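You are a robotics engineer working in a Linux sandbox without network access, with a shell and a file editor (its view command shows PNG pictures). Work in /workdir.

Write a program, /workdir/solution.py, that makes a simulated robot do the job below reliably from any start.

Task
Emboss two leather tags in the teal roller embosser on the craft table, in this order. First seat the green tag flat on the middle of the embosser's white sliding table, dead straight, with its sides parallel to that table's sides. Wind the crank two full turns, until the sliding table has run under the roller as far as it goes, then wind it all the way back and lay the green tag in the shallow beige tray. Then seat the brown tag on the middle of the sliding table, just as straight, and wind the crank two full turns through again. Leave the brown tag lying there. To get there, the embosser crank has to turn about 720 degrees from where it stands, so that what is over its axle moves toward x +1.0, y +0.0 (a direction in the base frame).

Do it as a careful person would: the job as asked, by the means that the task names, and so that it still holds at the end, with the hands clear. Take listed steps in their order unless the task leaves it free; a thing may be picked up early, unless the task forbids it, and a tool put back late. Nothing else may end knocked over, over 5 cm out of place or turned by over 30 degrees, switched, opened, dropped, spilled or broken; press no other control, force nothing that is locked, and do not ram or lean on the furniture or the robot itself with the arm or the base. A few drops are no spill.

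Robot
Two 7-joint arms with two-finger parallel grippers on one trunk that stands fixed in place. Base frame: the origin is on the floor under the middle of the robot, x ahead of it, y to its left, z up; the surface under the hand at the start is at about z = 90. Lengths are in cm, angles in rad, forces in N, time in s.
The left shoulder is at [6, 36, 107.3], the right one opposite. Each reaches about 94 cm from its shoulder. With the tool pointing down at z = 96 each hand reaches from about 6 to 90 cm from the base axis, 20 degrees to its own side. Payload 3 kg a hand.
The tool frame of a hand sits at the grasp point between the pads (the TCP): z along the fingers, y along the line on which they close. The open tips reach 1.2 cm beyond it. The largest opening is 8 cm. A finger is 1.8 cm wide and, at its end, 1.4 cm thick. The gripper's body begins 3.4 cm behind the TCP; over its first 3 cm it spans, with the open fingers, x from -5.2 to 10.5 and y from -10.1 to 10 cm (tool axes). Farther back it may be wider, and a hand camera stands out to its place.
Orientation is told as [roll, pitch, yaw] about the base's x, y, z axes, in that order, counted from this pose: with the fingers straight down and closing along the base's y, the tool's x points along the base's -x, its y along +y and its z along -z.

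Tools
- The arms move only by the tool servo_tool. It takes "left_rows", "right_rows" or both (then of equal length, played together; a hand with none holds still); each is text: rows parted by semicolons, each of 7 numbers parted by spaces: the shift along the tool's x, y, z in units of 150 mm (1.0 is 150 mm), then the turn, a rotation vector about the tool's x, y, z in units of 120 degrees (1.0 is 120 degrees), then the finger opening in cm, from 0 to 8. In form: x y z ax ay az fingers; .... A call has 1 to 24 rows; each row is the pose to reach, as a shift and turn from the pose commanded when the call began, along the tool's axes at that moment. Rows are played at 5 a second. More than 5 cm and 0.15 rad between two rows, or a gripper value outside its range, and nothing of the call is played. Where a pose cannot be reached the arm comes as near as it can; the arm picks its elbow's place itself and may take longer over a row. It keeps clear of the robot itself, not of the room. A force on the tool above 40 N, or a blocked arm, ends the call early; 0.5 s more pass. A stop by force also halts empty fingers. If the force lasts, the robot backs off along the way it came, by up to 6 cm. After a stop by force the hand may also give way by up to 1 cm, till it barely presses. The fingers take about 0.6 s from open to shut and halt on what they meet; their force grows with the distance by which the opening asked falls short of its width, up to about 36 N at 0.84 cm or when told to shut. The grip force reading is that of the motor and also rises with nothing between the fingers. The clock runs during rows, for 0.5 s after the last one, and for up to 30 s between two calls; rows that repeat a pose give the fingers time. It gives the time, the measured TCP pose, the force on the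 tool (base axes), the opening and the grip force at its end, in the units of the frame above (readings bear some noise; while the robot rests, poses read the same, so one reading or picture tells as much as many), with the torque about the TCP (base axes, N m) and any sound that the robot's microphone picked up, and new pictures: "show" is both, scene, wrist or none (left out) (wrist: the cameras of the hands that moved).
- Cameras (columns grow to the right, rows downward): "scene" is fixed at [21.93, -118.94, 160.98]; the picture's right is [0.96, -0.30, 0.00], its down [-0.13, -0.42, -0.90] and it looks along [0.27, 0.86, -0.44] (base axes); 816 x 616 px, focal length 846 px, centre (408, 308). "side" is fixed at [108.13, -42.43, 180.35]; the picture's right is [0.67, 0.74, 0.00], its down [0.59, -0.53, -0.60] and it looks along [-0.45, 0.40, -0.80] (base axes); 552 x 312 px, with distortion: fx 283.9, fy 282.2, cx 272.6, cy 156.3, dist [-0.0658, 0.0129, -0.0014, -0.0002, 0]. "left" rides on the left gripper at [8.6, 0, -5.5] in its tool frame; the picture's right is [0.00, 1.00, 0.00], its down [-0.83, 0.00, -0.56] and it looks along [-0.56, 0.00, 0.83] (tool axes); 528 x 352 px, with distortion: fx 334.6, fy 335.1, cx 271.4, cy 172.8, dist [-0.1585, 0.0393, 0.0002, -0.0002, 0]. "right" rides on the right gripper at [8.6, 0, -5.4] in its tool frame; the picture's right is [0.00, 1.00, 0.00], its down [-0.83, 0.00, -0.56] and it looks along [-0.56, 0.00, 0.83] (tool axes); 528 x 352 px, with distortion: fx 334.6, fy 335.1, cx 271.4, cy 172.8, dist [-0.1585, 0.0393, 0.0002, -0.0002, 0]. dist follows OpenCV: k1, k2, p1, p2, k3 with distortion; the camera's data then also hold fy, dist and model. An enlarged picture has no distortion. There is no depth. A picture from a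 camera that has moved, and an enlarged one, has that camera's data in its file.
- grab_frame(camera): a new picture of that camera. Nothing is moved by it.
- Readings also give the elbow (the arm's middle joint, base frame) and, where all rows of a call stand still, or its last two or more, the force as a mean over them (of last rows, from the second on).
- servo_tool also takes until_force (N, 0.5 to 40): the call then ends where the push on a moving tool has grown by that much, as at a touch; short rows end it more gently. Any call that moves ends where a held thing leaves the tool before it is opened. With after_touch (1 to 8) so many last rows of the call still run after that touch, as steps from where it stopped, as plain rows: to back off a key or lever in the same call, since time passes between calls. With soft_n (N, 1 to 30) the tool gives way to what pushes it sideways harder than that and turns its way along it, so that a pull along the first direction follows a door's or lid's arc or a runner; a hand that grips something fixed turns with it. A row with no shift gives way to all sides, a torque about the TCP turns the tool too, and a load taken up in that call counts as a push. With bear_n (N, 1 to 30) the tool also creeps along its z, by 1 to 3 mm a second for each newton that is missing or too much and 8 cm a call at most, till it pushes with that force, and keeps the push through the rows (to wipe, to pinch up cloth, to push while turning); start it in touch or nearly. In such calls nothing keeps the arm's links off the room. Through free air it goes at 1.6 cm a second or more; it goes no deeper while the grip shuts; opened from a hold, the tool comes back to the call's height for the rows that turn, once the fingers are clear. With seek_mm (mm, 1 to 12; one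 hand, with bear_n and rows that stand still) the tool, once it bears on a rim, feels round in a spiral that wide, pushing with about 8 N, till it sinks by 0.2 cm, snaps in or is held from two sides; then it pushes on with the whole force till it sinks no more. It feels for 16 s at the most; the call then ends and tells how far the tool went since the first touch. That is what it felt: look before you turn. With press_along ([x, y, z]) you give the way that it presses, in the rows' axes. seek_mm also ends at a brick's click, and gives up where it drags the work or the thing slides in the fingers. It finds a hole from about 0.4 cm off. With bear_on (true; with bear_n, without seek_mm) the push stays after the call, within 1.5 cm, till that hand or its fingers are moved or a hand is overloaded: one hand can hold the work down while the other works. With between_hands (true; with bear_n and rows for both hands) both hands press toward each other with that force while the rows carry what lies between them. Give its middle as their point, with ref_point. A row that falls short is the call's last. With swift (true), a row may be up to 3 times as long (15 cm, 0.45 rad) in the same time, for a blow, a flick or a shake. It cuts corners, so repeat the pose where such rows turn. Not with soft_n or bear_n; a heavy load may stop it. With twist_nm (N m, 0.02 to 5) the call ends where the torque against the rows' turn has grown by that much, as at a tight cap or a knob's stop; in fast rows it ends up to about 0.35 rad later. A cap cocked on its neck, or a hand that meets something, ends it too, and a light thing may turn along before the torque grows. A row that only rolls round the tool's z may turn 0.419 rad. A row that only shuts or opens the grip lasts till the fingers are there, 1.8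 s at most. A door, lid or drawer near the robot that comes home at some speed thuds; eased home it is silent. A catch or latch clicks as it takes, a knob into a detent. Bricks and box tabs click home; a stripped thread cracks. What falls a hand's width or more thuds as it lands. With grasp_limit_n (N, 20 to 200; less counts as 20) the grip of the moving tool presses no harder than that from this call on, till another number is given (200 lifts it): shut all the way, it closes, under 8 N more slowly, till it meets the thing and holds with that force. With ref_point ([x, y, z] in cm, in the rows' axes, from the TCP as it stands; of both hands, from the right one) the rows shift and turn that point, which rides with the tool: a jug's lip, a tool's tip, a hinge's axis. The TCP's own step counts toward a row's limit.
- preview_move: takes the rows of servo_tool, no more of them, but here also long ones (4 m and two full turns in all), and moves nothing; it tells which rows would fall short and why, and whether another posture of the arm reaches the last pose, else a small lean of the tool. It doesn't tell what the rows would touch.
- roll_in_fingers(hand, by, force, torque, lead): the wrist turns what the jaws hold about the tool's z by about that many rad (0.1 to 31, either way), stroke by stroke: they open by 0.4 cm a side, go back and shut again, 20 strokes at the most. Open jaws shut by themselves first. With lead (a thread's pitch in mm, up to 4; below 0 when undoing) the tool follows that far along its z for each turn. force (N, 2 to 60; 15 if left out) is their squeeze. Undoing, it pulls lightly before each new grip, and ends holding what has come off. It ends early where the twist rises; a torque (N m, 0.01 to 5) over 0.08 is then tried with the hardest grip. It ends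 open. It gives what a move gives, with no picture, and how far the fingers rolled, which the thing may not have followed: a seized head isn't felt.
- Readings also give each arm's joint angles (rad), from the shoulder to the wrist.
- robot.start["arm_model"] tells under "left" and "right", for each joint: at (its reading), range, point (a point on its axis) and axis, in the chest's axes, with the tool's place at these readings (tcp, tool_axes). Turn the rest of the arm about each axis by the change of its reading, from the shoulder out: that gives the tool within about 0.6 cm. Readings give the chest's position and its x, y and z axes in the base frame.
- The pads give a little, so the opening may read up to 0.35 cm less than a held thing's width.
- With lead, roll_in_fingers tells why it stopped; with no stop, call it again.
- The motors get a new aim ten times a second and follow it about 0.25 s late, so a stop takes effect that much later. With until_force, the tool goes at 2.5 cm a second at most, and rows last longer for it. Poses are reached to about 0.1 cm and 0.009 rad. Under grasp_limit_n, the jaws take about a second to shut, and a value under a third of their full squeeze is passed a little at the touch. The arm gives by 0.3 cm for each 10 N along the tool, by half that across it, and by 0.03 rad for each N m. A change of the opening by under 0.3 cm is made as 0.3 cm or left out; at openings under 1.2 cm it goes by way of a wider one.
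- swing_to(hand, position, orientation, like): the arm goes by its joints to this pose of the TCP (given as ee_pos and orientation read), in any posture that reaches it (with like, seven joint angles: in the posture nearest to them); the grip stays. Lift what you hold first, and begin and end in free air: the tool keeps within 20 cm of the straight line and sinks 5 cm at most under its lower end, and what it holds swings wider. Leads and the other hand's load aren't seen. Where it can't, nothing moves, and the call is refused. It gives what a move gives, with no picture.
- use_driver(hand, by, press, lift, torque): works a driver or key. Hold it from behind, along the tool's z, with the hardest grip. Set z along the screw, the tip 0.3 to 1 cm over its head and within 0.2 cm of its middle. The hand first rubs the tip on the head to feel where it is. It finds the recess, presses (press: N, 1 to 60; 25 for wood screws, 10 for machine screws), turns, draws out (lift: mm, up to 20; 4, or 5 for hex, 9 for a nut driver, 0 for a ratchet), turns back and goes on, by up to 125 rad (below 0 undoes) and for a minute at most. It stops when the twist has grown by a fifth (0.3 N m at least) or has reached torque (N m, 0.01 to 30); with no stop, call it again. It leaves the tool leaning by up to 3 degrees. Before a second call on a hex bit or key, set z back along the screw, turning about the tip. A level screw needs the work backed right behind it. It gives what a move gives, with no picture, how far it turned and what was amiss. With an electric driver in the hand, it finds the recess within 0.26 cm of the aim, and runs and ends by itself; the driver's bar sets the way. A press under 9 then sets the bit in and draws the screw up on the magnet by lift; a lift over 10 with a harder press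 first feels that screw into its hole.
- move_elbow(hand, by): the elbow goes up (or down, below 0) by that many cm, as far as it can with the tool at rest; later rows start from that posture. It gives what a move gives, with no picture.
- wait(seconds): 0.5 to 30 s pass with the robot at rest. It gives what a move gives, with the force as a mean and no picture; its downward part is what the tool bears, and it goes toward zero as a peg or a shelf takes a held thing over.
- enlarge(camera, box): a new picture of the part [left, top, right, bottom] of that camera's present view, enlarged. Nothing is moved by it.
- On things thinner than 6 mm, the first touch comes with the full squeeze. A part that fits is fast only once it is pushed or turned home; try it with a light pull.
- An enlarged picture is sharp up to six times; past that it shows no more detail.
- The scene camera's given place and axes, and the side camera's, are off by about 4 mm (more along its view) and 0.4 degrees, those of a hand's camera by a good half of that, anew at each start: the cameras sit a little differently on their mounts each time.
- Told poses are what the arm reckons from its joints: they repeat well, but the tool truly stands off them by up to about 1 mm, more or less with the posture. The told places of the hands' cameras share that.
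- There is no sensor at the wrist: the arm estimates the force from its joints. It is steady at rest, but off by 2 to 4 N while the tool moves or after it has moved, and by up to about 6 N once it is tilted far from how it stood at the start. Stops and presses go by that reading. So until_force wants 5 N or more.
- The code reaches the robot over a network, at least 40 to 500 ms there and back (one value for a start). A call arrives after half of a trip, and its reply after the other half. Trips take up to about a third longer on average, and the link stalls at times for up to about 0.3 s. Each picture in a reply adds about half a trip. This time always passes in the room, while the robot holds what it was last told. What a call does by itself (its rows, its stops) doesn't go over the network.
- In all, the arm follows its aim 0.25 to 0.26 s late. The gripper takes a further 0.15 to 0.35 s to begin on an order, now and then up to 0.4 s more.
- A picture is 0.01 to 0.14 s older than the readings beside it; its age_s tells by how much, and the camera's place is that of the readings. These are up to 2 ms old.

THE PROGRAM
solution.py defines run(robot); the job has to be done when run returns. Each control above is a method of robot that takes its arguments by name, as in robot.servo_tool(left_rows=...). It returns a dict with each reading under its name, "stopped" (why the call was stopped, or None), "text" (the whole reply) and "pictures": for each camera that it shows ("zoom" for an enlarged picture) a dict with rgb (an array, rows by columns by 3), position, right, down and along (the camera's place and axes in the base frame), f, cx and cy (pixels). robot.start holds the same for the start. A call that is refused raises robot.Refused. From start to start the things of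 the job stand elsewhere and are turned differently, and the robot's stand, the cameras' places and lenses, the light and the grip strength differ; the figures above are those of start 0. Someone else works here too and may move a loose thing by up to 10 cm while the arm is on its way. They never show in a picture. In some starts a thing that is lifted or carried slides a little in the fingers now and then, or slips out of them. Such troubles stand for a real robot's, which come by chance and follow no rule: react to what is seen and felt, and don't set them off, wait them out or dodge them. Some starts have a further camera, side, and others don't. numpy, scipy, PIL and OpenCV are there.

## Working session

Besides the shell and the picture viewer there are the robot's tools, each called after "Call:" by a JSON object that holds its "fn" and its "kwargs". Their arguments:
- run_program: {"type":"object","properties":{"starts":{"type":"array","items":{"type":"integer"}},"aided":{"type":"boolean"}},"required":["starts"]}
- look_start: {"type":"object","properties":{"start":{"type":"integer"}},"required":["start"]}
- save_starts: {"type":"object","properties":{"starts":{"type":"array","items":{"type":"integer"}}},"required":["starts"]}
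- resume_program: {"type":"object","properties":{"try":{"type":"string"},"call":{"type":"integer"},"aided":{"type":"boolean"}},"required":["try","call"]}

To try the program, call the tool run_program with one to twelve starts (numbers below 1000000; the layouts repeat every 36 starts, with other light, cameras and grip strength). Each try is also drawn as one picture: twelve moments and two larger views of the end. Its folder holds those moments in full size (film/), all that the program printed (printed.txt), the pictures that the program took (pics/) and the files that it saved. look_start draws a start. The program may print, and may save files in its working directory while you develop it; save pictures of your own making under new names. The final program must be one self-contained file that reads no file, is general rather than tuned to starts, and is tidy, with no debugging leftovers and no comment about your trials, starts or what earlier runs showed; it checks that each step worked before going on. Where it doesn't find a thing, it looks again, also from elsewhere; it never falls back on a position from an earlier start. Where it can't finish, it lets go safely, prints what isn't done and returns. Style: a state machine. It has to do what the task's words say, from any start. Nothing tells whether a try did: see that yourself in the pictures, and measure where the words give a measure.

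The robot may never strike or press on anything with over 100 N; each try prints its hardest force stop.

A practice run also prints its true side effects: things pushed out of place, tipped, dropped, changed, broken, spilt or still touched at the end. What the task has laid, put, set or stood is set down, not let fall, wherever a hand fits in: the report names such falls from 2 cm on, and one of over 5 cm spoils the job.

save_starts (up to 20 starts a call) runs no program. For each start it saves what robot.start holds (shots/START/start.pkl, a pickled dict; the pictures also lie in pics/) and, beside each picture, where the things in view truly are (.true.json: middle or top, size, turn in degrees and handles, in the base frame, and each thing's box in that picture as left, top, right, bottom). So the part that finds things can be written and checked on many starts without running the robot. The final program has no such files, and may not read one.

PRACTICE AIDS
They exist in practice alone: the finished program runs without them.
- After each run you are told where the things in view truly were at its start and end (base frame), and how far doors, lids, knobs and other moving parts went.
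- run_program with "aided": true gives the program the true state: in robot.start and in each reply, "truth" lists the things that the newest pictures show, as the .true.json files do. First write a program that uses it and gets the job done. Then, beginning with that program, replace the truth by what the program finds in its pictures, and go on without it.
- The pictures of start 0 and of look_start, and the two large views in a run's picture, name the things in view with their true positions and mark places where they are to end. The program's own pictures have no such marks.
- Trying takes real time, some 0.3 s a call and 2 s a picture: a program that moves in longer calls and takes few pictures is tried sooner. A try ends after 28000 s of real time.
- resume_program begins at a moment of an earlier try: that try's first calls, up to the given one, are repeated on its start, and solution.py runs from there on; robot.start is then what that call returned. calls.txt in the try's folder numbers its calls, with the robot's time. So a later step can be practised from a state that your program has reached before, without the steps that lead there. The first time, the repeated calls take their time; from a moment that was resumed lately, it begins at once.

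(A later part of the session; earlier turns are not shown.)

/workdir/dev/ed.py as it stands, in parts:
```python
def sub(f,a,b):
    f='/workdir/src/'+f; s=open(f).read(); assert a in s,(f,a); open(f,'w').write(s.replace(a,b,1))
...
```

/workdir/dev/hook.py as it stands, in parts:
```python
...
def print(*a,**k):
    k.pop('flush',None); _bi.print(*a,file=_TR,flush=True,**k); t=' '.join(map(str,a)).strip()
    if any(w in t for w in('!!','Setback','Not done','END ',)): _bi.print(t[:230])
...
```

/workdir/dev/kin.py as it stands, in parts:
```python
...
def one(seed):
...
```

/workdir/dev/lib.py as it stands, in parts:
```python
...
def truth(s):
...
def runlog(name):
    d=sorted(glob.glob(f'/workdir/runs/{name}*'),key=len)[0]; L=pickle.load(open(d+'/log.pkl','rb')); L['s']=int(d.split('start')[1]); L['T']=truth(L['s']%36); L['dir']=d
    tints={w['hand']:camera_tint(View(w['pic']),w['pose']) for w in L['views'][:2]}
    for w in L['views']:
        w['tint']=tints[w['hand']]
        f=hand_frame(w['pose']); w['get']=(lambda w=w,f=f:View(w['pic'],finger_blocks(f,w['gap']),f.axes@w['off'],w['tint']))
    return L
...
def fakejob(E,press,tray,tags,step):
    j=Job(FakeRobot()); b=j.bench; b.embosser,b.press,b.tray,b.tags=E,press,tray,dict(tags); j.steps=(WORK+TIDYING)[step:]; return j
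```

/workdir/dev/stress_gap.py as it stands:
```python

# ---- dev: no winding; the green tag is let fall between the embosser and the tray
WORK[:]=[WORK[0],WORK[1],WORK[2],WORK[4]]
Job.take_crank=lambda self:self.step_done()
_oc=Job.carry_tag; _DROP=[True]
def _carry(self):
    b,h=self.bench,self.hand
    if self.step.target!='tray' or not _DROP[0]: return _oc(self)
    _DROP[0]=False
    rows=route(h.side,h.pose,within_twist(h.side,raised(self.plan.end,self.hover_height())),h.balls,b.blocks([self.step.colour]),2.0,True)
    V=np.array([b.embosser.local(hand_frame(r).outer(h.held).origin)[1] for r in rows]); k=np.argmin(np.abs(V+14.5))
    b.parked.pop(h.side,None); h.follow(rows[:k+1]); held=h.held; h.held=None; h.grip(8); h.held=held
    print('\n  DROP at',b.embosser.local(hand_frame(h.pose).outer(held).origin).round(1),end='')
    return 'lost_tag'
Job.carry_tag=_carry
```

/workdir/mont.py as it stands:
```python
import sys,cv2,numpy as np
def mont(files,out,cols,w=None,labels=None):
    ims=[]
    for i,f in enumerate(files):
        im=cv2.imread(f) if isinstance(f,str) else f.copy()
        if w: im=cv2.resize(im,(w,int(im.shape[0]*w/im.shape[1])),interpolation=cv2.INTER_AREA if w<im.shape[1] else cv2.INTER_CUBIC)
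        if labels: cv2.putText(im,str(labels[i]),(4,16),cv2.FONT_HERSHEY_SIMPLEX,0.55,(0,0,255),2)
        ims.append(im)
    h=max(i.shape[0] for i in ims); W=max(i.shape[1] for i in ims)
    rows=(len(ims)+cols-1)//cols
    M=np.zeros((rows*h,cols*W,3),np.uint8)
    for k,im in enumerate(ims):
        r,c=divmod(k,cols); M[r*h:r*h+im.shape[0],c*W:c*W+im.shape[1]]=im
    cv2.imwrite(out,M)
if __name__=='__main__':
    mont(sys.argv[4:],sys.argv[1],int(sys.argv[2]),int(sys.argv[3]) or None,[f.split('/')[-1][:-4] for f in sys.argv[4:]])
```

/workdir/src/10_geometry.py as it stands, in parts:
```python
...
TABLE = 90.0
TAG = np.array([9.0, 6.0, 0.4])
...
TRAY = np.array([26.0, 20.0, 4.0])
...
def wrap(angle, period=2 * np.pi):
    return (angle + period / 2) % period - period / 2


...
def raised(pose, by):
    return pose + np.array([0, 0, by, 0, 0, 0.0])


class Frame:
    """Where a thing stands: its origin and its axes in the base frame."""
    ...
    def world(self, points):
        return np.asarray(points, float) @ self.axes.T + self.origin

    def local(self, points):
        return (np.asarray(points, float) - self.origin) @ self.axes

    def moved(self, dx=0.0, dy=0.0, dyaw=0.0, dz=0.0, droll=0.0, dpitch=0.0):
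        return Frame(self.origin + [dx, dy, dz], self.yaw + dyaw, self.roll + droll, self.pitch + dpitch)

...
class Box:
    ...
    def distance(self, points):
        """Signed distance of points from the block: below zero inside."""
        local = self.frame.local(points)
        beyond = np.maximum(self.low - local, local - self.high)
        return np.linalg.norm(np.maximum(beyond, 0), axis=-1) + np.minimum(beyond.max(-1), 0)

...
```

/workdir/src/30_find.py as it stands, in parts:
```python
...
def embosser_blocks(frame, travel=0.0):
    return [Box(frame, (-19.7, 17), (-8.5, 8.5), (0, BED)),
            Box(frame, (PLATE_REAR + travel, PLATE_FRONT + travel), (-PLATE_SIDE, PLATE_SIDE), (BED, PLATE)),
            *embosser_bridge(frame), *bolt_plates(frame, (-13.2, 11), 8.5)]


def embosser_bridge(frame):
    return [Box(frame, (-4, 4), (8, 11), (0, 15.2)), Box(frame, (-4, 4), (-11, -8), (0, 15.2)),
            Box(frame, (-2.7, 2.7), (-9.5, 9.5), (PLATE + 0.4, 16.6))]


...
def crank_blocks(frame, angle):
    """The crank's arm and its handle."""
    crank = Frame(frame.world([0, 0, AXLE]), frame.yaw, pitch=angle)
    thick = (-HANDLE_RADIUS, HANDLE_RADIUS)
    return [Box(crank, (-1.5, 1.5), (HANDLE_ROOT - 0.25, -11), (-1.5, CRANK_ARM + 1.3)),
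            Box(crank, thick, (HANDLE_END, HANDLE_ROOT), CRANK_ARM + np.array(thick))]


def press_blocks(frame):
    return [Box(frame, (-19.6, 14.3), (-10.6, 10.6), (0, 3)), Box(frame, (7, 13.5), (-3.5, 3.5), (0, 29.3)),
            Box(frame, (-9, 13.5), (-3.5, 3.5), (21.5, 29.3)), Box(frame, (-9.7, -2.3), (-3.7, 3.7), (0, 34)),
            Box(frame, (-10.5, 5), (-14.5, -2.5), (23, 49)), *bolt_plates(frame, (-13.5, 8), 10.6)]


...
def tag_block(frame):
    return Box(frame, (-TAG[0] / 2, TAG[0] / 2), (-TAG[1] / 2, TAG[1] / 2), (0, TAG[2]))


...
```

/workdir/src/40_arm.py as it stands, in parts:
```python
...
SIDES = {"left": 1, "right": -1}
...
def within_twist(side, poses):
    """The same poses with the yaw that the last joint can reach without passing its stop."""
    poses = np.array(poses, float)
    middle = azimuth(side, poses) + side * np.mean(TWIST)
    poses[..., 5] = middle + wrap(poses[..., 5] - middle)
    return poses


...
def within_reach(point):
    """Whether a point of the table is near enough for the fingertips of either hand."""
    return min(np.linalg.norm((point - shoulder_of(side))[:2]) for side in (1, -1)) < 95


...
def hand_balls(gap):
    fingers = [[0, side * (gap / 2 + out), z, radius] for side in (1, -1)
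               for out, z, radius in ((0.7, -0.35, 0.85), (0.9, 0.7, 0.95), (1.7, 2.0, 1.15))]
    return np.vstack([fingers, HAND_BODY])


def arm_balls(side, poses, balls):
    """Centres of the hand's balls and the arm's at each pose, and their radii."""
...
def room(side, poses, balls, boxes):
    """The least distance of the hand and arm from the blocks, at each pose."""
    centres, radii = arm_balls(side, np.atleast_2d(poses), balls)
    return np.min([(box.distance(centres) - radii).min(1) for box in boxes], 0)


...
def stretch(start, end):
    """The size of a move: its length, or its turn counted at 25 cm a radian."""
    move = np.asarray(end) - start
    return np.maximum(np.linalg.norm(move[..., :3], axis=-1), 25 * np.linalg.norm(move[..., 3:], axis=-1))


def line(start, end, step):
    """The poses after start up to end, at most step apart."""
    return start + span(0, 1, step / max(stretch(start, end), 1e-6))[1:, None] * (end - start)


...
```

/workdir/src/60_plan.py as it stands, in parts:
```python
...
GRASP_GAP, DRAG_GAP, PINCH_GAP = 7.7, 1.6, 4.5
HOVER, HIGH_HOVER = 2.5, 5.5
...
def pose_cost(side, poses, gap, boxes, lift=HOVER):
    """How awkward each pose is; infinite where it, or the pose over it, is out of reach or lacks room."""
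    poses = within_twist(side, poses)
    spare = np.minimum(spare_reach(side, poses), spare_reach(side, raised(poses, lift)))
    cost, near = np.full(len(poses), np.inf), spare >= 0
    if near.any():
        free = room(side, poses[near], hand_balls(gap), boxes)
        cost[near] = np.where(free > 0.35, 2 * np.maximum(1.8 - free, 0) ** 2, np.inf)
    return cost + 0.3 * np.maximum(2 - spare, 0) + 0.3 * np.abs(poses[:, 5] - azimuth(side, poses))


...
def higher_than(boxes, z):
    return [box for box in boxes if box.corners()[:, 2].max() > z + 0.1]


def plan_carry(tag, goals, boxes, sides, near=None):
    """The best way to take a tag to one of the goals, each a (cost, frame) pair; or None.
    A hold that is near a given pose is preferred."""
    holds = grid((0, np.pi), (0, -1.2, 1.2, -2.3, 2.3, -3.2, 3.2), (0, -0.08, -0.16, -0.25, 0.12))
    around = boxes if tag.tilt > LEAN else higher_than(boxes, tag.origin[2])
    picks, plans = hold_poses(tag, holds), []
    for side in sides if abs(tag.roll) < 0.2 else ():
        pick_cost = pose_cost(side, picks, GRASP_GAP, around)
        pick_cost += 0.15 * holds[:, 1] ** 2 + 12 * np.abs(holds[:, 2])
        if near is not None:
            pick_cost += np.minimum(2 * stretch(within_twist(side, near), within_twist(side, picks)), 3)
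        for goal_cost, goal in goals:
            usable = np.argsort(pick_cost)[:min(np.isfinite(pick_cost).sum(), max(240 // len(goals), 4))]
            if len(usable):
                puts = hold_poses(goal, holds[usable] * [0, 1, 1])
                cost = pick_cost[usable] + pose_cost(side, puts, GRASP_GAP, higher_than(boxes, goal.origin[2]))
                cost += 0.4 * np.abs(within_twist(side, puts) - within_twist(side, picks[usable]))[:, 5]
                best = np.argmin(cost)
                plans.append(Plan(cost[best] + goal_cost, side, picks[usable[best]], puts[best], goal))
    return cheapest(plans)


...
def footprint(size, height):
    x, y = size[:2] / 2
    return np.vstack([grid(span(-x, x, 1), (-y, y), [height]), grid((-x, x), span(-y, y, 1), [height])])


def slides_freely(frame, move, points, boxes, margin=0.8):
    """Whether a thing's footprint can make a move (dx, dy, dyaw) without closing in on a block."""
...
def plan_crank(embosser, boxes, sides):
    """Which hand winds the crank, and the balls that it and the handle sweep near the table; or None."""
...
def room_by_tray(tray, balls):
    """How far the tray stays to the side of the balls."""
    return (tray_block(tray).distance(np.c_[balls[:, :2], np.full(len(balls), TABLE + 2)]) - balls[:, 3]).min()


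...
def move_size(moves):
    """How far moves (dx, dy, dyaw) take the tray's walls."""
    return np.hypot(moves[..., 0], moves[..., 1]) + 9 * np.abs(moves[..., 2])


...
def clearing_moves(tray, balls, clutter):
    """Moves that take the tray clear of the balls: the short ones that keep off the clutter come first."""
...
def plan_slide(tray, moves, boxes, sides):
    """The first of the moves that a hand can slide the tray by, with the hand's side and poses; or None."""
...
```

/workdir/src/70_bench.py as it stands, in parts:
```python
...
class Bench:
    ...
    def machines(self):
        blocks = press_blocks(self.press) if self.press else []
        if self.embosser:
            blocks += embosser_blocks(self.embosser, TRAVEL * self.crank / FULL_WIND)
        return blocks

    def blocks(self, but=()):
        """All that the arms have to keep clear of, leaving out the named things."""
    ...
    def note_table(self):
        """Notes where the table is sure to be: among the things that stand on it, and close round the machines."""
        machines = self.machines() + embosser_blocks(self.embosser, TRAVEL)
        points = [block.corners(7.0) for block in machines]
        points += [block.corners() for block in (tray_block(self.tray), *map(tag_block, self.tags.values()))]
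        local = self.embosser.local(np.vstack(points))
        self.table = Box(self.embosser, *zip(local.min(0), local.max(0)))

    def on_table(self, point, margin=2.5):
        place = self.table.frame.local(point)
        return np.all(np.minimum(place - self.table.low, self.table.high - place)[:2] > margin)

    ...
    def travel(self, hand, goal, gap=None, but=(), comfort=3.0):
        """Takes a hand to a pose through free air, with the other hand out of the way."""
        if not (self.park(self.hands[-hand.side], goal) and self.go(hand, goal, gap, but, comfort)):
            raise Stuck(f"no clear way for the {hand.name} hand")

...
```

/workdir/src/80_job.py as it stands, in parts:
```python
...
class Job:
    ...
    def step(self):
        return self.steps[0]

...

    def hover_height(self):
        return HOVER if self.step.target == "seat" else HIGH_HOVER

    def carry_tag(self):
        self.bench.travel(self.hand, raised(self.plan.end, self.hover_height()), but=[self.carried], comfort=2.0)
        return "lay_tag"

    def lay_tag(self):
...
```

View /workdir/runs/022_start6/film.png

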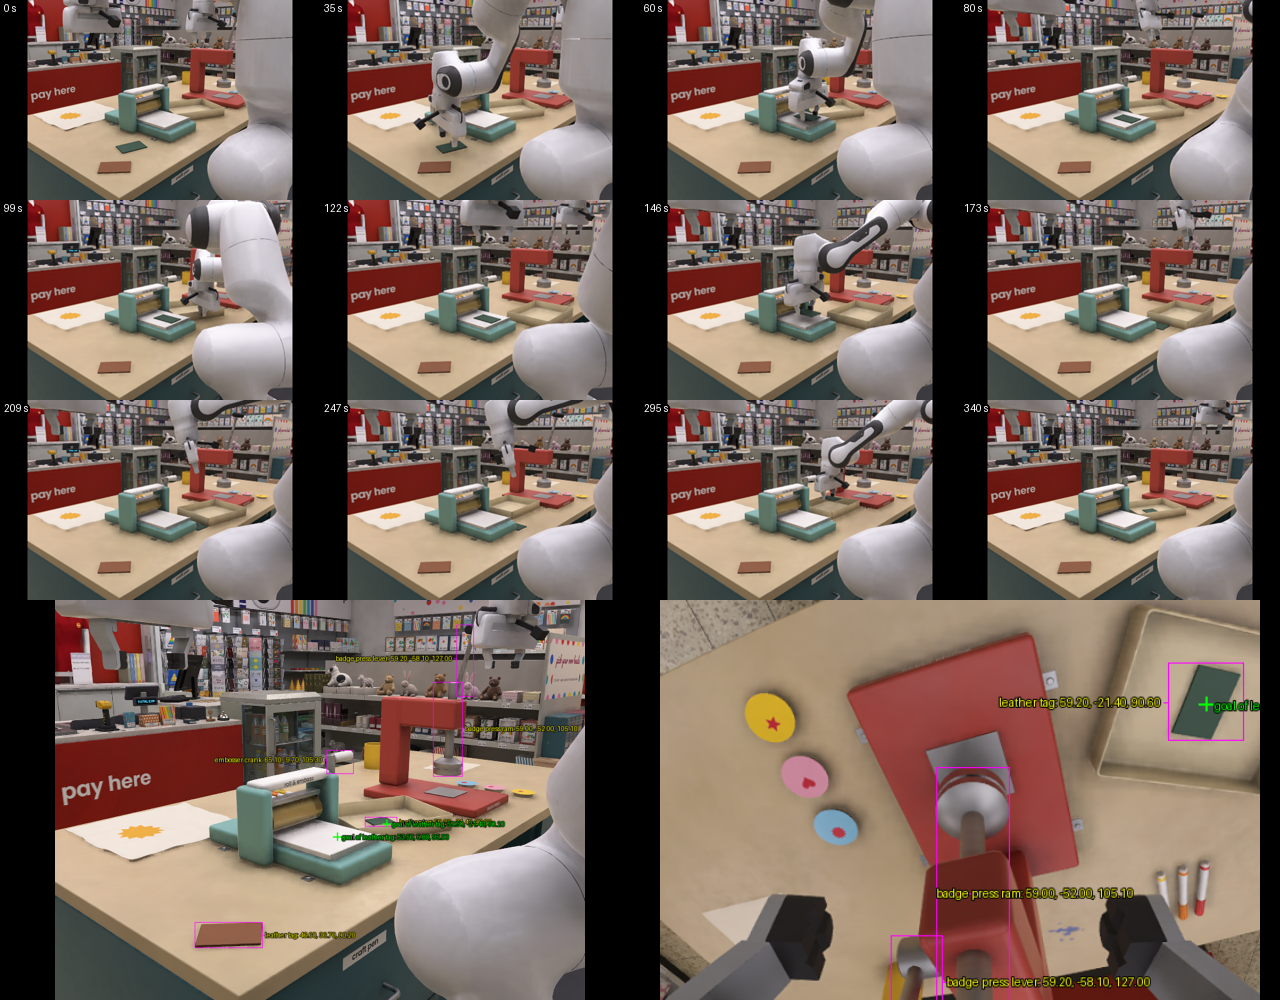

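```bash
cd /workdir && export OMP_NUM_THREADS=1 OPENBLAS_NUM_THREADS=1; cat > /tmp/c.py <<'E'
exec(open('/workdir/dev/lib.py').read())
L=runlog('022_start6'); E=L['T']['E']; cb=crank_blocks(E,0.0); last={}
for c in L['calls']:
    sd=SIDES[c['h']]; p=within_twist(sd,c['pose'])
    if sd in last and stretch(last[sd],p)<14:
        P=line(last[sd],p,.3); B=hand_balls(c['gap']); C,R=arm_balls(sd,P,B); D=np.min([b.distance(C)-R for b in cb],0); i,k=np.unravel_index(D.argmin(),D.shape)
        if D.min()<2.2: print(c['n'],c['state'],c['h'],'min %.2f'%D.min(),'ball',B[k].round(1) if k<len(B) else ('arm',k-len(B)),P[i].round(2),c['F'],c['stop'])
    last[sd]=p
E
python /tmp/c.py; cat > dev/slides.py <<'E'
# slides.py FROM TO STEP: is there a clearing slide and a way back, under measuring noise?
exec(open('/workdir/dev/lib.py').read())
def plan(b,moves,margin):
    fixed=b.machines()+[tag_block(t) for t in b.tags.values()]
    free=(m for m in moves if b.on_table(b.tray.moved(*m).origin,TRAY_ON_TABLE) and slides_freely(b.tray,m,footprint(TRAY,.2),fixed,margin))
    return plan_slide(b.tray,free,b.blocks(['tray']),(1,-1))
TRAY_ON_TABLE=float(sys.argv[4]) if len(sys.argv)>4 else 6.0
for s in range(*map(int,sys.argv[1:4])):
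    T=truth(s); out=''
    for k in range(5):
        r=np.random.default_rng(k); n=lambda f,a,b:f.moved(*r.normal(size=3)*[a,a,b])
        j=fakejob(n(T['E'],.15,.003),n(T['press'],.3,0),n(T['tray'],.4,.02),{'brown':T['brown']},2); b=j.bench; b.note_table()
        sw=plan_crank(b.embosser,b.blocks(['crank','tray']),(1,-1))[1]
        if room_by_tray(b.tray,sw)>=.8: out+='  -'; continue
        for tag,margin in(('',.8),('*',.2)):
            p=plan(b,clearing_moves(b.tray,sw,b.clutter),margin)
            if p: break
        out+='  X' if not p else '  %s%.0f,%.0f,%.0f'%(tag,*b.embosser.local(b.tray.moved(*p[0]).origin)[:2],np.degrees(p[0][2]))+'(%.0f)'%move_size(p[0])
    print(s,b.embosser.local(T['tray'].origin)[:2].round(),out,flush=True)
E
timeout 550 python dev/slides.py 0 36 1
```

```text
33 clear_tray left min 1.20 ball [-7.9  7.5  8.   2.6] [ 50.83 -16.41  96.02   0.     0.    -2.  ] [-0.2, -1.4, -0.2] None
112 carry_tag right min 0.26 ball [2.6 7.5 8.  2.6] [ 63.95 -25.32  97.11   0.    -0.01  -0.  ] [-1.0, 0.9, -0.8] None
113 lay_tag right min 0.41 ball [-0.9  7.5  8.   2.6] [ 64.24 -25.28  96.82   0.    -0.01  -0.  ] [-0.2, 1.8, -0.7] None
114 lay_tag right min 1.04 ball [ 0.   6.  13.2  3. ] [ 64.27 -25.25  92.17  -0.     0.    -0.  ] [1.1, 1.5, -0.1] stopped in row 8 (right hand): the force on the tool changed by as much as was asked; the commanded pose now lies on the row's line, as far along as the tool got
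115 lay_tag right min 1.29 ball [ 0.   6.  13.2  3. ] [ 64.25 -25.28  91.65   0.     0.    -0.  ] [1.1, 1.7, 0.0] None
116 lay_tag right min 0.25 ball [-0.9  7.5  8.   2.6] [ 64.2  -25.3   97.17   0.     0.    -0.  ] [-0.6, 0.7, -1.3] None
0 [ -8. -29.]   -8,-32,-25(7)  -8,-32,-25(7)  -8,-32,-25(7)  -9,-32,-25(7)  -8,-32,-25(7)
1 [-18. -27.]   -18,-28,0(2)  -18,-29,0(2)  -19,-28,0(2)  -19,-26,-12(2)  -18,-27,-12(2)
2 [  4. -29.]   4,-33,-25(8)  4,-33,-25(8)  6,-33,-25(8)  3,-33,-38(9)  4,-33,-25(8)
3 [ -9. -25.]   -8,-32,0(8)  -9,-32,0(8)  -9,-32,0(8)  -10,-32,0(8)  -9,-32,0(8)
4 [-12. -27.]   -18,-27,-25(11)  -18,-26,0(6)  -18,-27,12(8)  -17,-27,0(4)  -14,-30,25(8)
5 [ 10. -25.]   15,-29,0(7)  15,-29,0(7)  15,-29,0(7)  16,-28,0(8)  16,-29,0(7)
6 [ -5. -25.]   -20,-29,-38(21)  -20,-28,-50(23)  -18,-30,-75(26)  -13,-31,-75(21)  -19,-29,-38(20)
7 [ 16. -25.]   21,-25,0(5)  21,-28,0(6)  21,-28,0(6)  21,-27,0(6)  21,-27,0(5)
8 [-10. -27.]   -17,-29,0(8)  -17,-28,0(7)  -17,-28,0(7)  -16,-30,0(6)  -17,-30,0(8)
9 [ -8. -30.]   -18,-29,25(14)  -19,-27,12(13)  -18,-29,25(14)  -16,-29,38(13)  -16,-30,38(14)
10 [ -9. -28.]   -19,-28,38(16)  -19,-28,38(15)  -18,-28,38(15)  -18,-28,38(14)  -19,-28,38(15)
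11 [  3. -24.]   4,-33,0(10)  3,-33,0(9)  3,-32,0(9)  0,-32,0(9)  2,-33,0(9)
12 [ 16. -25.]   16,-28,0(3)  17,-27,0(2)  17,-27,0(2)  17,-27,0(2)  17,-27,0(2)
13 [-17. -27.]   -23,-29,-12(8)  -22,-28,-25(8)  -25,-27,0(8)  -23,-29,-12(7)  -22,-30,-12(7)
14 [-16. -27.]   -20,-29,0(4)  -21,-29,0(4)  -22,-28,0(5)  -21,-29,0(4)  -20,-29,0(4)
15 [ -9. -29.]   -14,-30,0(5)  -13,-30,0(4)  -11,-31,12(6)  -15,-29,0(5)  -13,-30,0(4)
16 [ -7. -28.]   -8,-32,12(7)  -7,-32,12(6)  -13,-31,0(6)  -13,-31,0(5)  -9,-32,12(6)
17 [-10. -30.]   -11,-31,12(4)  -10,-32,12(4)  -14,-29,0(4)  -14,-29,0(3)  -11,-32,12(4)
18 [ 11. -30.]   20,-29,12(10)  20,-30,0(9)  20,-28,12(11)  20,-29,12(12)  19,-30,12(10)
19 [-10. -24.]   -9,-33,0(9)  -12,-31,-12(9)  -13,-31,-12(10)  -12,-31,-12(9)  -10,-32,0(8)
20 [ -4. -31.]   -6,-33,12(5)  -6,-33,12(5)  -7,-33,12(6)  -6,-33,12(4)  -5,-33,12(4)
21 [-10. -30.]   -12,-31,0(2)  -13,-30,0(3)  -10,-32,12(4)  -  -11,-31,0(1)
22 [ 11. -35.]   -  -  -  -  -
23 [ -4. -33.]   -4,-33,-12(3)  -5,-34,-12(3)  -6,-33,-12(3)  -6,-33,-12(3)  -5,-33,-12(2)
24 [ -4. -28.]   -4,-32,0(5)  -4,-33,0(5)  -7,-32,0(6)  -7,-33,0(5)  -5,-33,0(5)
25 [  1. -29.]   2,-33,-12(6)  1,-33,-12(6)  1,-33,-12(6)  1,-33,-12(6)  1,-33,-12(6)
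26 [-18. -29.]   -18,-30,-12(3)  -18,-30,-12(3)  -18,-29,-25(4)  -19,-30,-12(3)  -18,-30,-12(3)
27 [  4. -30.]   16,-30,-12(14)  16,-30,-12(15)  17,-30,-12(15)  16,-31,-12(15)  15,-31,-12(14)
28 [ 12. -25.]   17,-28,0(5)  17,-28,0(6)  17,-28,0(6)  17,-27,0(6)  17,-27,0(5)
29 [  8. -27.]   16,-28,0(8)  17,-27,0(9)  8,-32,-25(10)  8,-32,-25(10)  16,-28,0(8)
30 [-11. -28.]   -10,-33,-25(9)  -11,-32,-25(8)  -19,-31,0(9)  -19,-31,0(8)  -11,-32,-25(8)
31 [ -7. -29.]   -14,-30,25(12)  -16,-29,25(13)  -16,-29,25(13)  -16,-29,25(12)  -14,-30,25(11)
32 [-16. -26.]   -19,-28,0(5)  -19,-29,0(4)  -19,-29,0(5)  -20,-27,0(4)  -19,-30,0(5)
33 [ -7. -30.]   -10,-31,25(8)  -12,-31,12(7)  -13,-31,12(8)  -10,-32,25(7)  -10,-32,25(8)
34 [ 13. -29.]   17,-28,0(4)  14,-31,-12(5)  12,-32,-25(8)  11,-32,-12(5)  16,-29,0(4)
35 [  1. -29.]   2,-33,38(10)  2,-33,38(10)  1,-33,25(8)  -7,-33,25(12)  -9,-32,12(11)
```

```bash
cd /workdir && export OMP_NUM_THREADS=1 OPENBLAS_NUM_THREADS=1; cat /tmp/kin_a.txt | grep -v "ok.*cpu [0-9]* $"; wc -l /tmp/kin_a.txt; pkill -f kin.py; cat > /tmp/e.py <<'E'
exec(open('/workdir/dev/ed.py').read())
sub('60_plan.py','''        free = room(side, poses[near], hand_balls(gap), boxes)
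''','''        free = np.min([room(side, raised(poses[near], by), hand_balls(gap), boxes) for by in {0, lift}], 0)
''')
sub('60_plan.py','''def plan_carry(tag, goals, boxes, sides, near=None):''','''def hover_over(goal):
    """How high over its goal a tag is brought in: to a low one it may have to pass the tray's rim."""
    return HIGH_HOVER if goal.origin[2] < TABLE + TRAY[2] else HOVER


def plan_carry(tag, goals, boxes, sides, near=None):''')
sub('60_plan.py','''                cost = pick_cost[usable] + pose_cost(side, puts, GRASP_GAP, higher_than(boxes, goal.origin[2]))
''','''                cost = pose_cost(side, puts, GRASP_GAP, higher_than(boxes, goal.origin[2]), hover_over(goal))
                cost += pick_cost[usable]
''')
sub('80_job.py','''    def hover_height(self):
        return HOVER if self.step.target == "seat" else HIGH_HOVER

    def carry_tag(self):
        self.bench.travel(self.hand, raised(self.plan.end, self.hover_height()), but=[self.carried], comfort=2.0)
''','''    def carry_tag(self):
        over = raised(self.plan.end, hover_over(self.plan.goal))
        self.bench.travel(self.hand, over, but=[self.carried], comfort=2.0)
''')
sub('80_job.py','self.hover_height()','hover_over(self.plan.goal)')
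E
python /tmp/e.py; sed -i 's/self.hover_height()/hover_over(self.plan.goal)/' dev/stress_gap.py dev/drop.py; cat > /tmp/t.py <<'E'
exec(open('/workdir/dev/lib.py').read())
for s in range(36):
    T=truth(s); E=T['E']; f=lambda k:np.r_[E.local(T[k].origin)[:2],np.degrees(wrap(T[k].yaw-E.yaw,np.pi))].round().astype(int)
    fp=T['tray'].world(footprint(TRAY,.2)); m=embosser_blocks(E)+press_blocks(T['press'])
    print(s,E.origin[:2].round(),round(np.degrees(E.yaw)),f('tray'),'%.1f'%min(b.distance(fp).min() for b in m),f('green'),f('brown'),end='\n' if s%2 else '   |  ')
E
python /tmp/t.py
```

```text
23 23 ok drops 0 drags 0 slides 1 rows 1324 spare 2.6 gap 24.3 tray 0.0 -12 cpu 20 {'Setback in return_tray: the tray cannot be slid': 1}
43 /tmp/kin_a.txt
0 [70.  0.] 0 [ -8 -30  22] 1.0 [ -1  26 -30] [-19  36 -89]   |  1 [65.  5.] 0 [-18 -27 -21] 4.4 [-5 22 28] [-26  31 -76]
2 [ 57. -42.] -45 [  4 -29  37] 1.2 [ 10  18 -44] [-24  21   3]   |  3 [65.  5.] 0 [ -9 -25  -5] 3.4 [-1 21 41] [-24  33 -81]
4 [65.  5.] 0 [-12 -27 -50] -0.1 [ -3  28 -30] [-22  35 -42]   |  5 [ 50. -50.] -45 [ 10 -25  42] -0.2 [  9  20 -83] [-21  35  37]
6 [65.  5.] 0 [ -5 -26  64] 0.6 [-12  19  72] [-18  32  45]   |  7 [65. -5.] 0 [ 16 -25 -15] 2.2 [12 23 40] [-2 29  7]
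8 [ 57. -42.] -45 [-10 -27 -71] 0.5 [-17  25  12] [-26  35  85]   |  9 [65.  5.] 0 [ -8 -30  75] 1.5 [  4  29 -88] [-20  34  20]
10 [65.  5.] 0 [ -9 -28  59] 1.6 [  8  23 -46] [-16  35 -67]   |  11 [65. 15.] 0 [  3 -24  -1] 2.6 [-13  19  30] [-21  34   1]
12 [ 71. -28.] -45 [ 16 -25  40] 2.6 [ -8  30 -31] [-22  32  54]   |  13 [85. -5.] 0 [-17 -27 -39] 1.1 [ -6  16 -57] [-20  27  75]
14 [65.  5.] 0 [-16 -27  53] 1.4 [ 12  22 -69] [-13  35   1]   |  15 [65.  5.] 0 [ -9 -29 -28] 2.9 [-15  22 -88] [-17  32 -75]
16 [ 53. -46.] -45 [ -7 -28 -27] 2.4 [-19  17  57] [-26  30  77]   |  17 [65. -5.] 0 [-10 -30 -33] 1.2 [-10  27 -76] [-20  31  68]
18 [65. 10.] 0 [ 12 -30 -62] -0.2 [ -5  26 -10] [-16  32  14]   |  19 [70.  0.] 0 [-10 -24   2] 3.1 [  6  28 -39] [-14  36  41]
20 [70.  0.] 0 [ -4 -31 -21] 1.4 [-18  14 -79] [-19  32 -66]   |  21 [70.  5.] 0 [-10 -30 -22] 1.8 [-14  16  48] [-16  31 -57]
22 [70.  0.] 0 [ 11 -35   0] -0.2 [  7  24 -35] [ -4  26 -72]   |  23 [65. -5.] 0 [ -4 -33  15] -0.2 [-5 27 38] [-16  30 -54]
24 [65.  5.] 0 [ -4 -28  -3] 5.7 [11 19 38] [ -8  30 -32]   |  25 [70.  0.] 0 [  1 -29  18] 3.6 [-6 22  1] [-19  29 -75]
26 [65.  0.] 0 [-18 -29   0] 5.2 [-11  21  69] [-14  33  42]   |  27 [70.  0.] 0 [  4 -30  82] 0.1 [  7  25 -78] [-26  35  81]
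28 [65.  5.] 0 [ 12 -25  64] -0.2 [ 1 27 39] [-19  34  75]   |  29 [ 70. -10.] 0 [  8 -26  38] -0.1 [-15  15  29] [-24  34  -8]
30 [70.  5.] 0 [-11 -28  23] 2.9 [  5  21 -66] [-24  26  56]   |  31 [65.  0.] 0 [ -7 -29 -54] 1.0 [  1  23 -59] [-24  38   3]
32 [ 70. -10.] 0 [-16 -26  37] -0.2 [-1 18 48] [-27  23  86]   |  33 [65.  5.] 0 [ -7 -30 -39] 0.5 [-11  17 -57] [-24  27  18]
34 [65. 35.] 0 [ 13 -29  26] 1.3 [ 7 24 56] [-6 28 19]   |  35 [70.  5.] 0 [  1 -29 -29] -0.0 [ 6 29 40] [-19  32 -82]
```

```bash
cd /workdir && export OMP_NUM_THREADS=1 OPENBLAS_NUM_THREADS=1; cat > dev/mix.py <<'E'
# mix.py FROM TO STEP | SEED: kin runs on shuffled layouts
import sys; _a=list(map(int,sys.argv[1:4])); sys.argv=['x']; __name__='k'
exec(open('/workdir/dev/kin.py').read())
_truth=truth; SEED=[0]
def truth(s):
    r=np.random.default_rng(SEED[0]+1000); T=_truth(s); E=T['E']; m=[embosser_blocks(E)[0],*embosser_bridge(E)[:2],press_blocks(T['press'])[0]]
    rel=lambda u,v:Frame(E.world([u,v,0]),r.uniform(0,np.pi))
    while True:
        t=rel(r.uniform(-18,16),r.uniform(-35,-24)); fp=t.world(footprint(TRAY,.2))
        if min(b.distance(fp).min() for b in m)>.3 and E.local(fp)[:,0].min()>-31: break
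    while True:
        g,b=rel(r.uniform(-19,12),r.uniform(14,30)),rel(r.uniform(-26,-2),r.uniform(21,38))
        if np.linalg.norm(g.origin-b.origin)>10.5 and min(x.distance(k.world(footprint(TAG,.2))).min() for x in m for k in(g,b))>1.5 and all(within_reach(k.origin*[1.08,1,1]) for k in(g,b)): break
    T.update(tray=t,green=g,brown=b); f=lambda k:np.r_[E.local(k.origin)[:2],np.degrees(wrap(k.yaw-E.yaw,np.pi))].round().astype(int)
    print(f(t),f(g),f(b),end=' '); return T
for seed in (range(*_a) if len(_a)>1 else _a):
    SEED[0]=seed; txt=one(seed)
    if len(_a)==1: print(txt)
E
(nohup python dev/mix.py 108 288 2 > /tmp/x0.txt 2>&1 &); (nohup python dev/mix.py 109 288 2 > /tmp/x1.txt 2>&1 &); sleep 575; cat /tmp/x0.txt /tmp/x1.txt | wc -l;  cat /tmp/x0.txt /tmp/x1.txt | grep -v "ok.*cpu [0-9]* $"
```

```text
42
[ -2 -33  14] [ -7  26 -18] [-12  35 -20] 123 15 ok drops 0 drags 0 slides 1 rows 1381 spare 2.6 gap 17.3 tray 0.0 -12 cpu 20 {'Setback in return_tray: the tray cannot be slid': 1}
```

```bash
sleep 578; cat /tmp/x0.txt /tmp/x1.txt | wc -l
```

```text
73
```

```bash
sleep 578; cat /tmp/x0.txt /tmp/x1.txt | wc -l;  cat /tmp/x0.txt /tmp/x1.txt | grep -v "ok.*cpu [0-9]* $"
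```

```text
103
[ 11 -25  -9] [ 3 24 11] [-22  37 -73] 192 12 ok drops 1 drags 2 slides 2 rows 1775 spare 0.1 gap 18.5 tray 0.0 0 cpu 29 {'Setback in find_tag: no pose to look from': 1}
[ -7 -28 -40] [11 17 77] [-5 36 42] 200 20 ok drops 4 drags 1 slides 2 rows 1952 spare 0.2 gap 26.3 tray 0.0 0 cpu 41 {'Setback in find_tag: no pose to look from': 1}
[ -2 -33  14] [ -7  26 -18] [-12  35 -20] 123 15 ok drops 0 drags 0 slides 1 rows 1381 spare 2.6 gap 17.3 tray 0.0 -12 cpu 20 {'Setback in return_tray: the tray cannot be slid': 1}
[  6 -26 -61] [-16  15 -20] [-14  26 -44] 157 13 FAIL drops 3 drags 2 slides 0 rows 860 spare 0.9 gap 30.3 tray 0.0 0 cpu 32 {'Setback in clear_tray: the tray cannot be slid': 6}
[-12 -24 -13] [-4 28 73] [-22  30   0] 169 25 ok drops 3 drags 2 slides 3 rows 2259 spare 1.6 gap 14.2 tray 0.0 0 cpu 43 {'Setback in make_room: the tray cannot be slid': 1}
```

```bash
cd /workdir; pgrep -af "mix.py|kin.py"; wc -l /tmp/x0.txt /tmp/x1.txt; grep -i fail /tmp/x0.txt /tmp/x1.txt; ls src; wc -l src/*; cat build.sh
```

```text
   51 /tmp/x0.txt
   52 /tmp/x1.txt
  103 total
/tmp/x1.txt:[  6 -26 -61] [-16  15 -20] [-14  26 -44] 157 13 FAIL drops 3 drags 2 slides 0 rows 860 spare 0.9 gap 30.3 tray 0.0 0 cpu 32 {'Setback in clear_tray: the tray cannot be slid': 6}
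10_geometry.py
20_view.py
30_find.py
35_find2.py
37_fit.py
40_arm.py
50_hand.py
60_plan.py
70_bench.py
80_job.py
  132 src/10_geometry.py
  117 src/20_view.py
  180 src/30_find.py
   44 src/35_find2.py
   97 src/37_fit.py
  183 src/40_arm.py
   93 src/50_hand.py
  222 src/60_plan.py
  196 src/70_bench.py
  435 src/80_job.py
 1699 total
#!/bin/bash
# ./build.sh dev [extra.py] | final
cd /workdir
if [ "$1" = dev ]; then cat src/*.py dev/hook.py $2 > solution.py; else cat src/*.py | grep -v '#DEV' > solution.py; fi
python -m py_compile solution.py && wc -l solution.py
```

```bash
cd /workdir; cat src/60_plan*
```

```text
# ---------------------------------------------------------------- choosing poses

GRASP_GAP, DRAG_GAP, PINCH_GAP = 7.7, 1.6, 4.5
HOVER, HIGH_HOVER = 2.5, 5.5
CAGE_GAP, CAGE_OPEN, CAGE_DEPTH, CAGE_SIDE, CAGE_LIFT = 0.8, 5.0, 2.0, -19.4, 5.3
PINCH_HEIGHT = 2.8
LOOK_ANGLE = 0.47

# A hand's move of a tag from one pose of contact to another, and the frame that the tag has then.
Plan = namedtuple("Plan", "cost side start end goal")


def pose_cost(side, poses, gap, boxes, lift=HOVER):
    """How awkward each pose is; infinite where it, or the pose over it, is out of reach or lacks room."""
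    poses = within_twist(side, poses)
    spare = np.minimum(spare_reach(side, poses), spare_reach(side, raised(poses, lift)))
    cost, near = np.full(len(poses), np.inf), spare >= 0
    if near.any():
        free = np.min([room(side, raised(poses[near], by), hand_balls(gap), boxes) for by in {0, lift}], 0)
        cost[near] = np.where(free > 0.35, 2 * np.maximum(1.8 - free, 0) ** 2, np.inf)
    return cost + 0.3 * np.maximum(2 - spare, 0) + 0.3 * np.abs(poses[:, 5] - azimuth(side, poses))


def tip_poses(points, yaws, pitches):
    """Hand poses whose fingertips rest on the points."""
    poses = np.zeros((len(points), 6))
    poses[:, 4], poses[:, 5] = pitches, yaws
    poses[:, :3] = points + TIP * hand_axes(poses)[:, :, 2]
    poses[:, 2] += FINGER_HALF * np.abs(np.sin(poses[:, 4]))
    return poses


def hold_poses(tag, holds):
    """Hand poses that hold a tag across its width; a hold is (turn, offset along the tag, pitch)."""
    turn, offset, pitch = holds.T
    local = tip_poses(np.outer(offset * np.cos(turn), [1, 0, 0]), turn, pitch)
    return np.c_[tag.world(local[:, :3]), Rotation.from_matrix(tag.axes @ hand_axes(local)).as_euler("xyz")]


def higher_than(boxes, z):
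    return [box for box in boxes if box.corners()[:, 2].max() > z + 0.1]


def hover_over(goal):
    """How high over its goal a tag is brought in: to a low one it may have to pass the tray's rim."""
    return HIGH_HOVER if goal.origin[2] < TABLE + TRAY[2] else HOVER


def plan_carry(tag, goals, boxes, sides, near=None):
    """The best way to take a tag to one of the goals, each a (cost, frame) pair; or None.
    A hold that is near a given pose is preferred."""
    holds = grid((0, np.pi), (0, -1.2, 1.2, -2.3, 2.3, -3.2, 3.2), (0, -0.08, -0.16, -0.25, 0.12))
    around = boxes if tag.tilt > LEAN else higher_than(boxes, tag.origin[2])
    picks, plans = hold_poses(tag, holds), []
    for side in sides if abs(tag.roll) < 0.2 else ():
        pick_cost = pose_cost(side, picks, GRASP_GAP, around)
        pick_cost += 0.15 * holds[:, 1] ** 2 + 12 * np.abs(holds[:, 2])
        if near is not None:
            pick_cost += np.minimum(2 * stretch(within_twist(side, near), within_twist(side, picks)), 3)
        for goal_cost, goal in goals:
            usable = np.argsort(pick_cost)[:min(np.isfinite(pick_cost).sum(), max(240 // len(goals), 4))]
            if len(usable):
                puts = hold_poses(goal, holds[usable] * [0, 1, 1])
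                cost = pose_cost(side, puts, GRASP_GAP, higher_than(boxes, goal.origin[2]), hover_over(goal))
                cost += pick_cost[usable]
                cost += 0.4 * np.abs(within_twist(side, puts) - within_twist(side, picks[usable]))[:, 5]
                best = np.argmin(cost)
                plans.append(Plan(cost[best] + goal_cost, side, picks[usable[best]], puts[best], goal))
    return cheapest(plans)


def cheapest(plans):
    return min((plan for plan in plans if np.isfinite(plan.cost)), key=lambda plan: plan.cost, default=None)


def footprint(size, height):
    x, y = size[:2] / 2
    return np.vstack([grid(span(-x, x, 1), (-y, y), [height]), grid((-x, x), span(-y, y, 1), [height])])


def slides_freely(frame, move, points, boxes, margin=0.8):
    """Whether a thing's footprint can make a move (dx, dy, dyaw) without closing in on a block."""
    path = np.array([frame.moved(*move * share).world(points) for share in span(0, 1, 0.1)])
    for box in boxes:
        free = box.distance(path).min(1)
        if free.min() < min(margin, free[0] - 0.05):
            return False
    return True


def plan_drag(tag, goals, boxes, sides, supported, lift):
    """A drag with the fingertips to a spot from which the tag can be carried to a goal; or None."""
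    blocks, middle = higher_than(boxes, tag.origin[2]), footprint(TAG / 2, 0.2)
    touches = grid((0, -2, 2, -3.3, 3.3), (0, -1.6, 1.6), np.radians(np.arange(0, 360, 15)), (0, -0.18, -0.35, -0.55))
    starts = tip_poses(tag.world(np.c_[touches[:, :2], np.full(len(touches), TAG[2])]), *touches[:, 2:].T)
    manner = 0.5 * np.hypot(*touches[:, :2].T) - 2 * touches[:, 3]
    start_costs = {side: manner + pose_cost(side, starts, DRAG_GAP, blocks, lift) for side in sides}
    plans = []
    for length in (3, 5, 7, 9, 11, 13, 15, 18, 22):
        for shift in (length * heading(angle) for angle in np.radians(np.arange(0, 360, 15 if length > 5 else 30))):
            moved = tag.moved(*shift[:2])
            free = min(box.distance(moved.world(footprint(TAG, 0.2))).min() for box in blocks)
            if free < 1 or not supported(moved.origin) or not slides_freely(tag, shift, middle, blocks):
                continue
            carry = plan_carry(moved, goals, boxes, sides)
            for side in sides if carry else ():
                usable = np.argsort(start_costs[side])[:12]
                ends = starts[usable] + np.r_[shift, 0, 0, 0]
                cost = start_costs[side][usable] + pose_cost(side, ends, DRAG_GAP, blocks) + carry.cost + 0.25 * length
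                best = np.argmin(cost)
                plans.append(Plan(cost[best], side, starts[usable[best]], ends[best], moved))
        best = cheapest(plans)
        if best and best.cost < 0.6 * length + 3:
            break
    return cheapest(plans)


def crank_poses(side, embosser, angles, lift=0.0):
    """Hand poses with the crank's handle in the hollow behind the pads, leaning only as far as the reach needs."""
    angles, lift = np.broadcast_arrays(np.atleast_1d(np.asarray(angles, float)), lift)
    leans = np.arange(0, 0.55, 0.005).repeat(2) * np.tile([1, -1], 110)
    poses = np.zeros((len(angles), len(leans), 6))
    poses[..., 3], poses[..., 5] = leans, embosser.yaw + np.pi / 2
    ups = hand_axes(poses[0])[:, :, 2]
    handles = embosser.world(handle_place(angles) + [0, CAGE_SIDE, 0])
    poses[..., :3] = handles[:, None] + (lift - CAGE_DEPTH)[:, None, None] * ups
    poses = within_twist(side, poses)
    fits = (spare_reach(side, poses.reshape(-1, 6)) >= 0).reshape(poses.shape[:2])
    return poses[np.arange(len(angles)), fits.argmax(1)] if fits.any(1).all() else None


def plan_crank(embosser, boxes, sides):
    """Which hand winds the crank, and the balls that it and the handle sweep near the table; or None."""
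    angles, options = np.radians(np.arange(0, 360, 6)), []
    for side in sides:
        poses = crank_poses(side, embosser, angles)
        if poses is None or crank_poses(side, embosser, angles, CAGE_LIFT) is None:
            continue
        if room(side, poses, hand_balls(CAGE_GAP), boxes).min() > 0.35:
            options.append((np.abs(poses[:, 3]).max() - 0.002 * spare_reach(side, poses).min(), side, poses))
    if not options:
        return None
    _, side, poses = min(options, key=lambda option: option[0])
    centres, radii = arm_balls(side, poses, hand_balls(CAGE_GAP))
    handle = [embosser.world(handle_place(angles) + [0, v, 0]) for v in span(HANDLE_END + 0.8, HANDLE_ROOT + 0.8, 1)]
    sweep = np.vstack([np.c_[centres.reshape(-1, 3), np.tile(radii, len(poses))],
                       np.c_[np.vstack(handle), np.full(len(handle) * len(angles), HANDLE_RADIUS)]])
    return side, sweep[sweep[:, 2] - sweep[:, 3] < TABLE + TRAY[2] + 0.6]


def room_by_tray(tray, balls):
    """How far the tray stays to the side of the balls."""
    return (tray_block(tray).distance(np.c_[balls[:, :2], np.full(len(balls), TABLE + 2)]) - balls[:, 3]).min()


def pinch_poses(tray, pinches):
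    """Hand poses that pinch the tray's wall; a pinch is (x, y, turn, pitch) in the tray's frame."""
    points = tray.world(np.c_[pinches[:, :2], np.full(len(pinches), PINCH_HEIGHT)])
    return np.c_[points, np.zeros(len(pinches)), pinches[:, 3], tray.yaw + pinches[:, 2]]


def move_size(moves):
    """How far moves (dx, dy, dyaw) take the tray's walls."""
    return np.hypot(moves[..., 0], moves[..., 1]) + 9 * np.abs(moves[..., 2])


def tray_moves():
    moves = grid(span(-15, 15, 1), span(-15, 15, 1), np.radians(np.arange(-75, 76, 12.5)))
    return moves[np.argsort(move_size(moves))]


def homeward_moves(shift):
    """Moves that undo the tray's shift, or a good part of it; those that leave the least come first."""
    rests = tray_moves()
    return rests[move_size(rests) < move_size(shift) - 0.9] - shift


def clearing_moves(tray, balls, clutter):
    """Moves that take the tray clear of the balls: the short ones that keep off the clutter come first."""
    clutter, others = clutter[tray_block(tray).distance(clutter) > 1.2], []
    for move in tray_moves():
        goal = tray.moved(*move)
        if room_by_tray(goal, balls) > 1.6:
            others.append(move)
            if tray_block(goal).distance(clutter).min(initial=np.inf) > 1.0:
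                yield others.pop()
            while others and move_size(move) > move_size(others[0]) + 8:
                yield others.pop(0)
    yield from others


def plan_slide(tray, moves, boxes, sides):
    """The first of the moves that a hand can slide the tray by, with the hand's side and poses; or None."""
    x, y = TRAY[:2] / 2 - TRAY_SHEET / 2
    pinches = np.vstack([grid((0, -4, 4, -8, 8), (-y, y), (0, np.pi), (0, -0.12)),
                         grid((-x, x), (0, -3, 3, -6, 6), (-np.pi / 2, np.pi / 2), (0, -0.12))])
    manner = 0.1 * np.abs(pinches[:, :2]).min(1) - 10 * pinches[:, 3]
    start_costs = {side: manner + pose_cost(side, pinch_poses(tray, pinches), PINCH_GAP, boxes, 3.5) for side in sides}
    for move in moves:
        shares = span(0, 1, 0.4 / max(np.hypot(*move[:2]) + 14 * abs(move[2]), 0.4))
        options = []
        for side in sides:
            for index in np.argsort(start_costs[side])[:min(np.isfinite(start_costs[side]).sum(), 16)]:
                poses = np.vstack([pinch_poses(tray.moved(*move * share), pinches[[index]]) for share in shares])
                poses = within_twist(side, poses)
                if np.abs(np.diff(poses[:, 5])).max() < 1:
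                    cost = pose_cost(side, poses[::-4], PINCH_GAP, boxes, 3.5).max() + start_costs[side][index]
                    options.append((cost, side, poses))
        cost, side, poses = min(options, key=lambda option: option[0], default=(np.inf, None, None))
        if np.isfinite(cost):
            return move, side, poses
    return None


def look_poses(target, looks):
    """Hand poses that show the target in the open part of the picture; a look is (distance, pitch, yaw)."""
    poses = np.c_[np.zeros((len(looks), 4)), looks[:, 1:]]
    lines = looks[:, :1] * [np.sin(LOOK_ANGLE), 0, -np.cos(LOOK_ANGLE)] + LENS
    poses[:, :3] = target - np.einsum("nij,nj->ni", hand_axes(poses), lines)
    return poses
```

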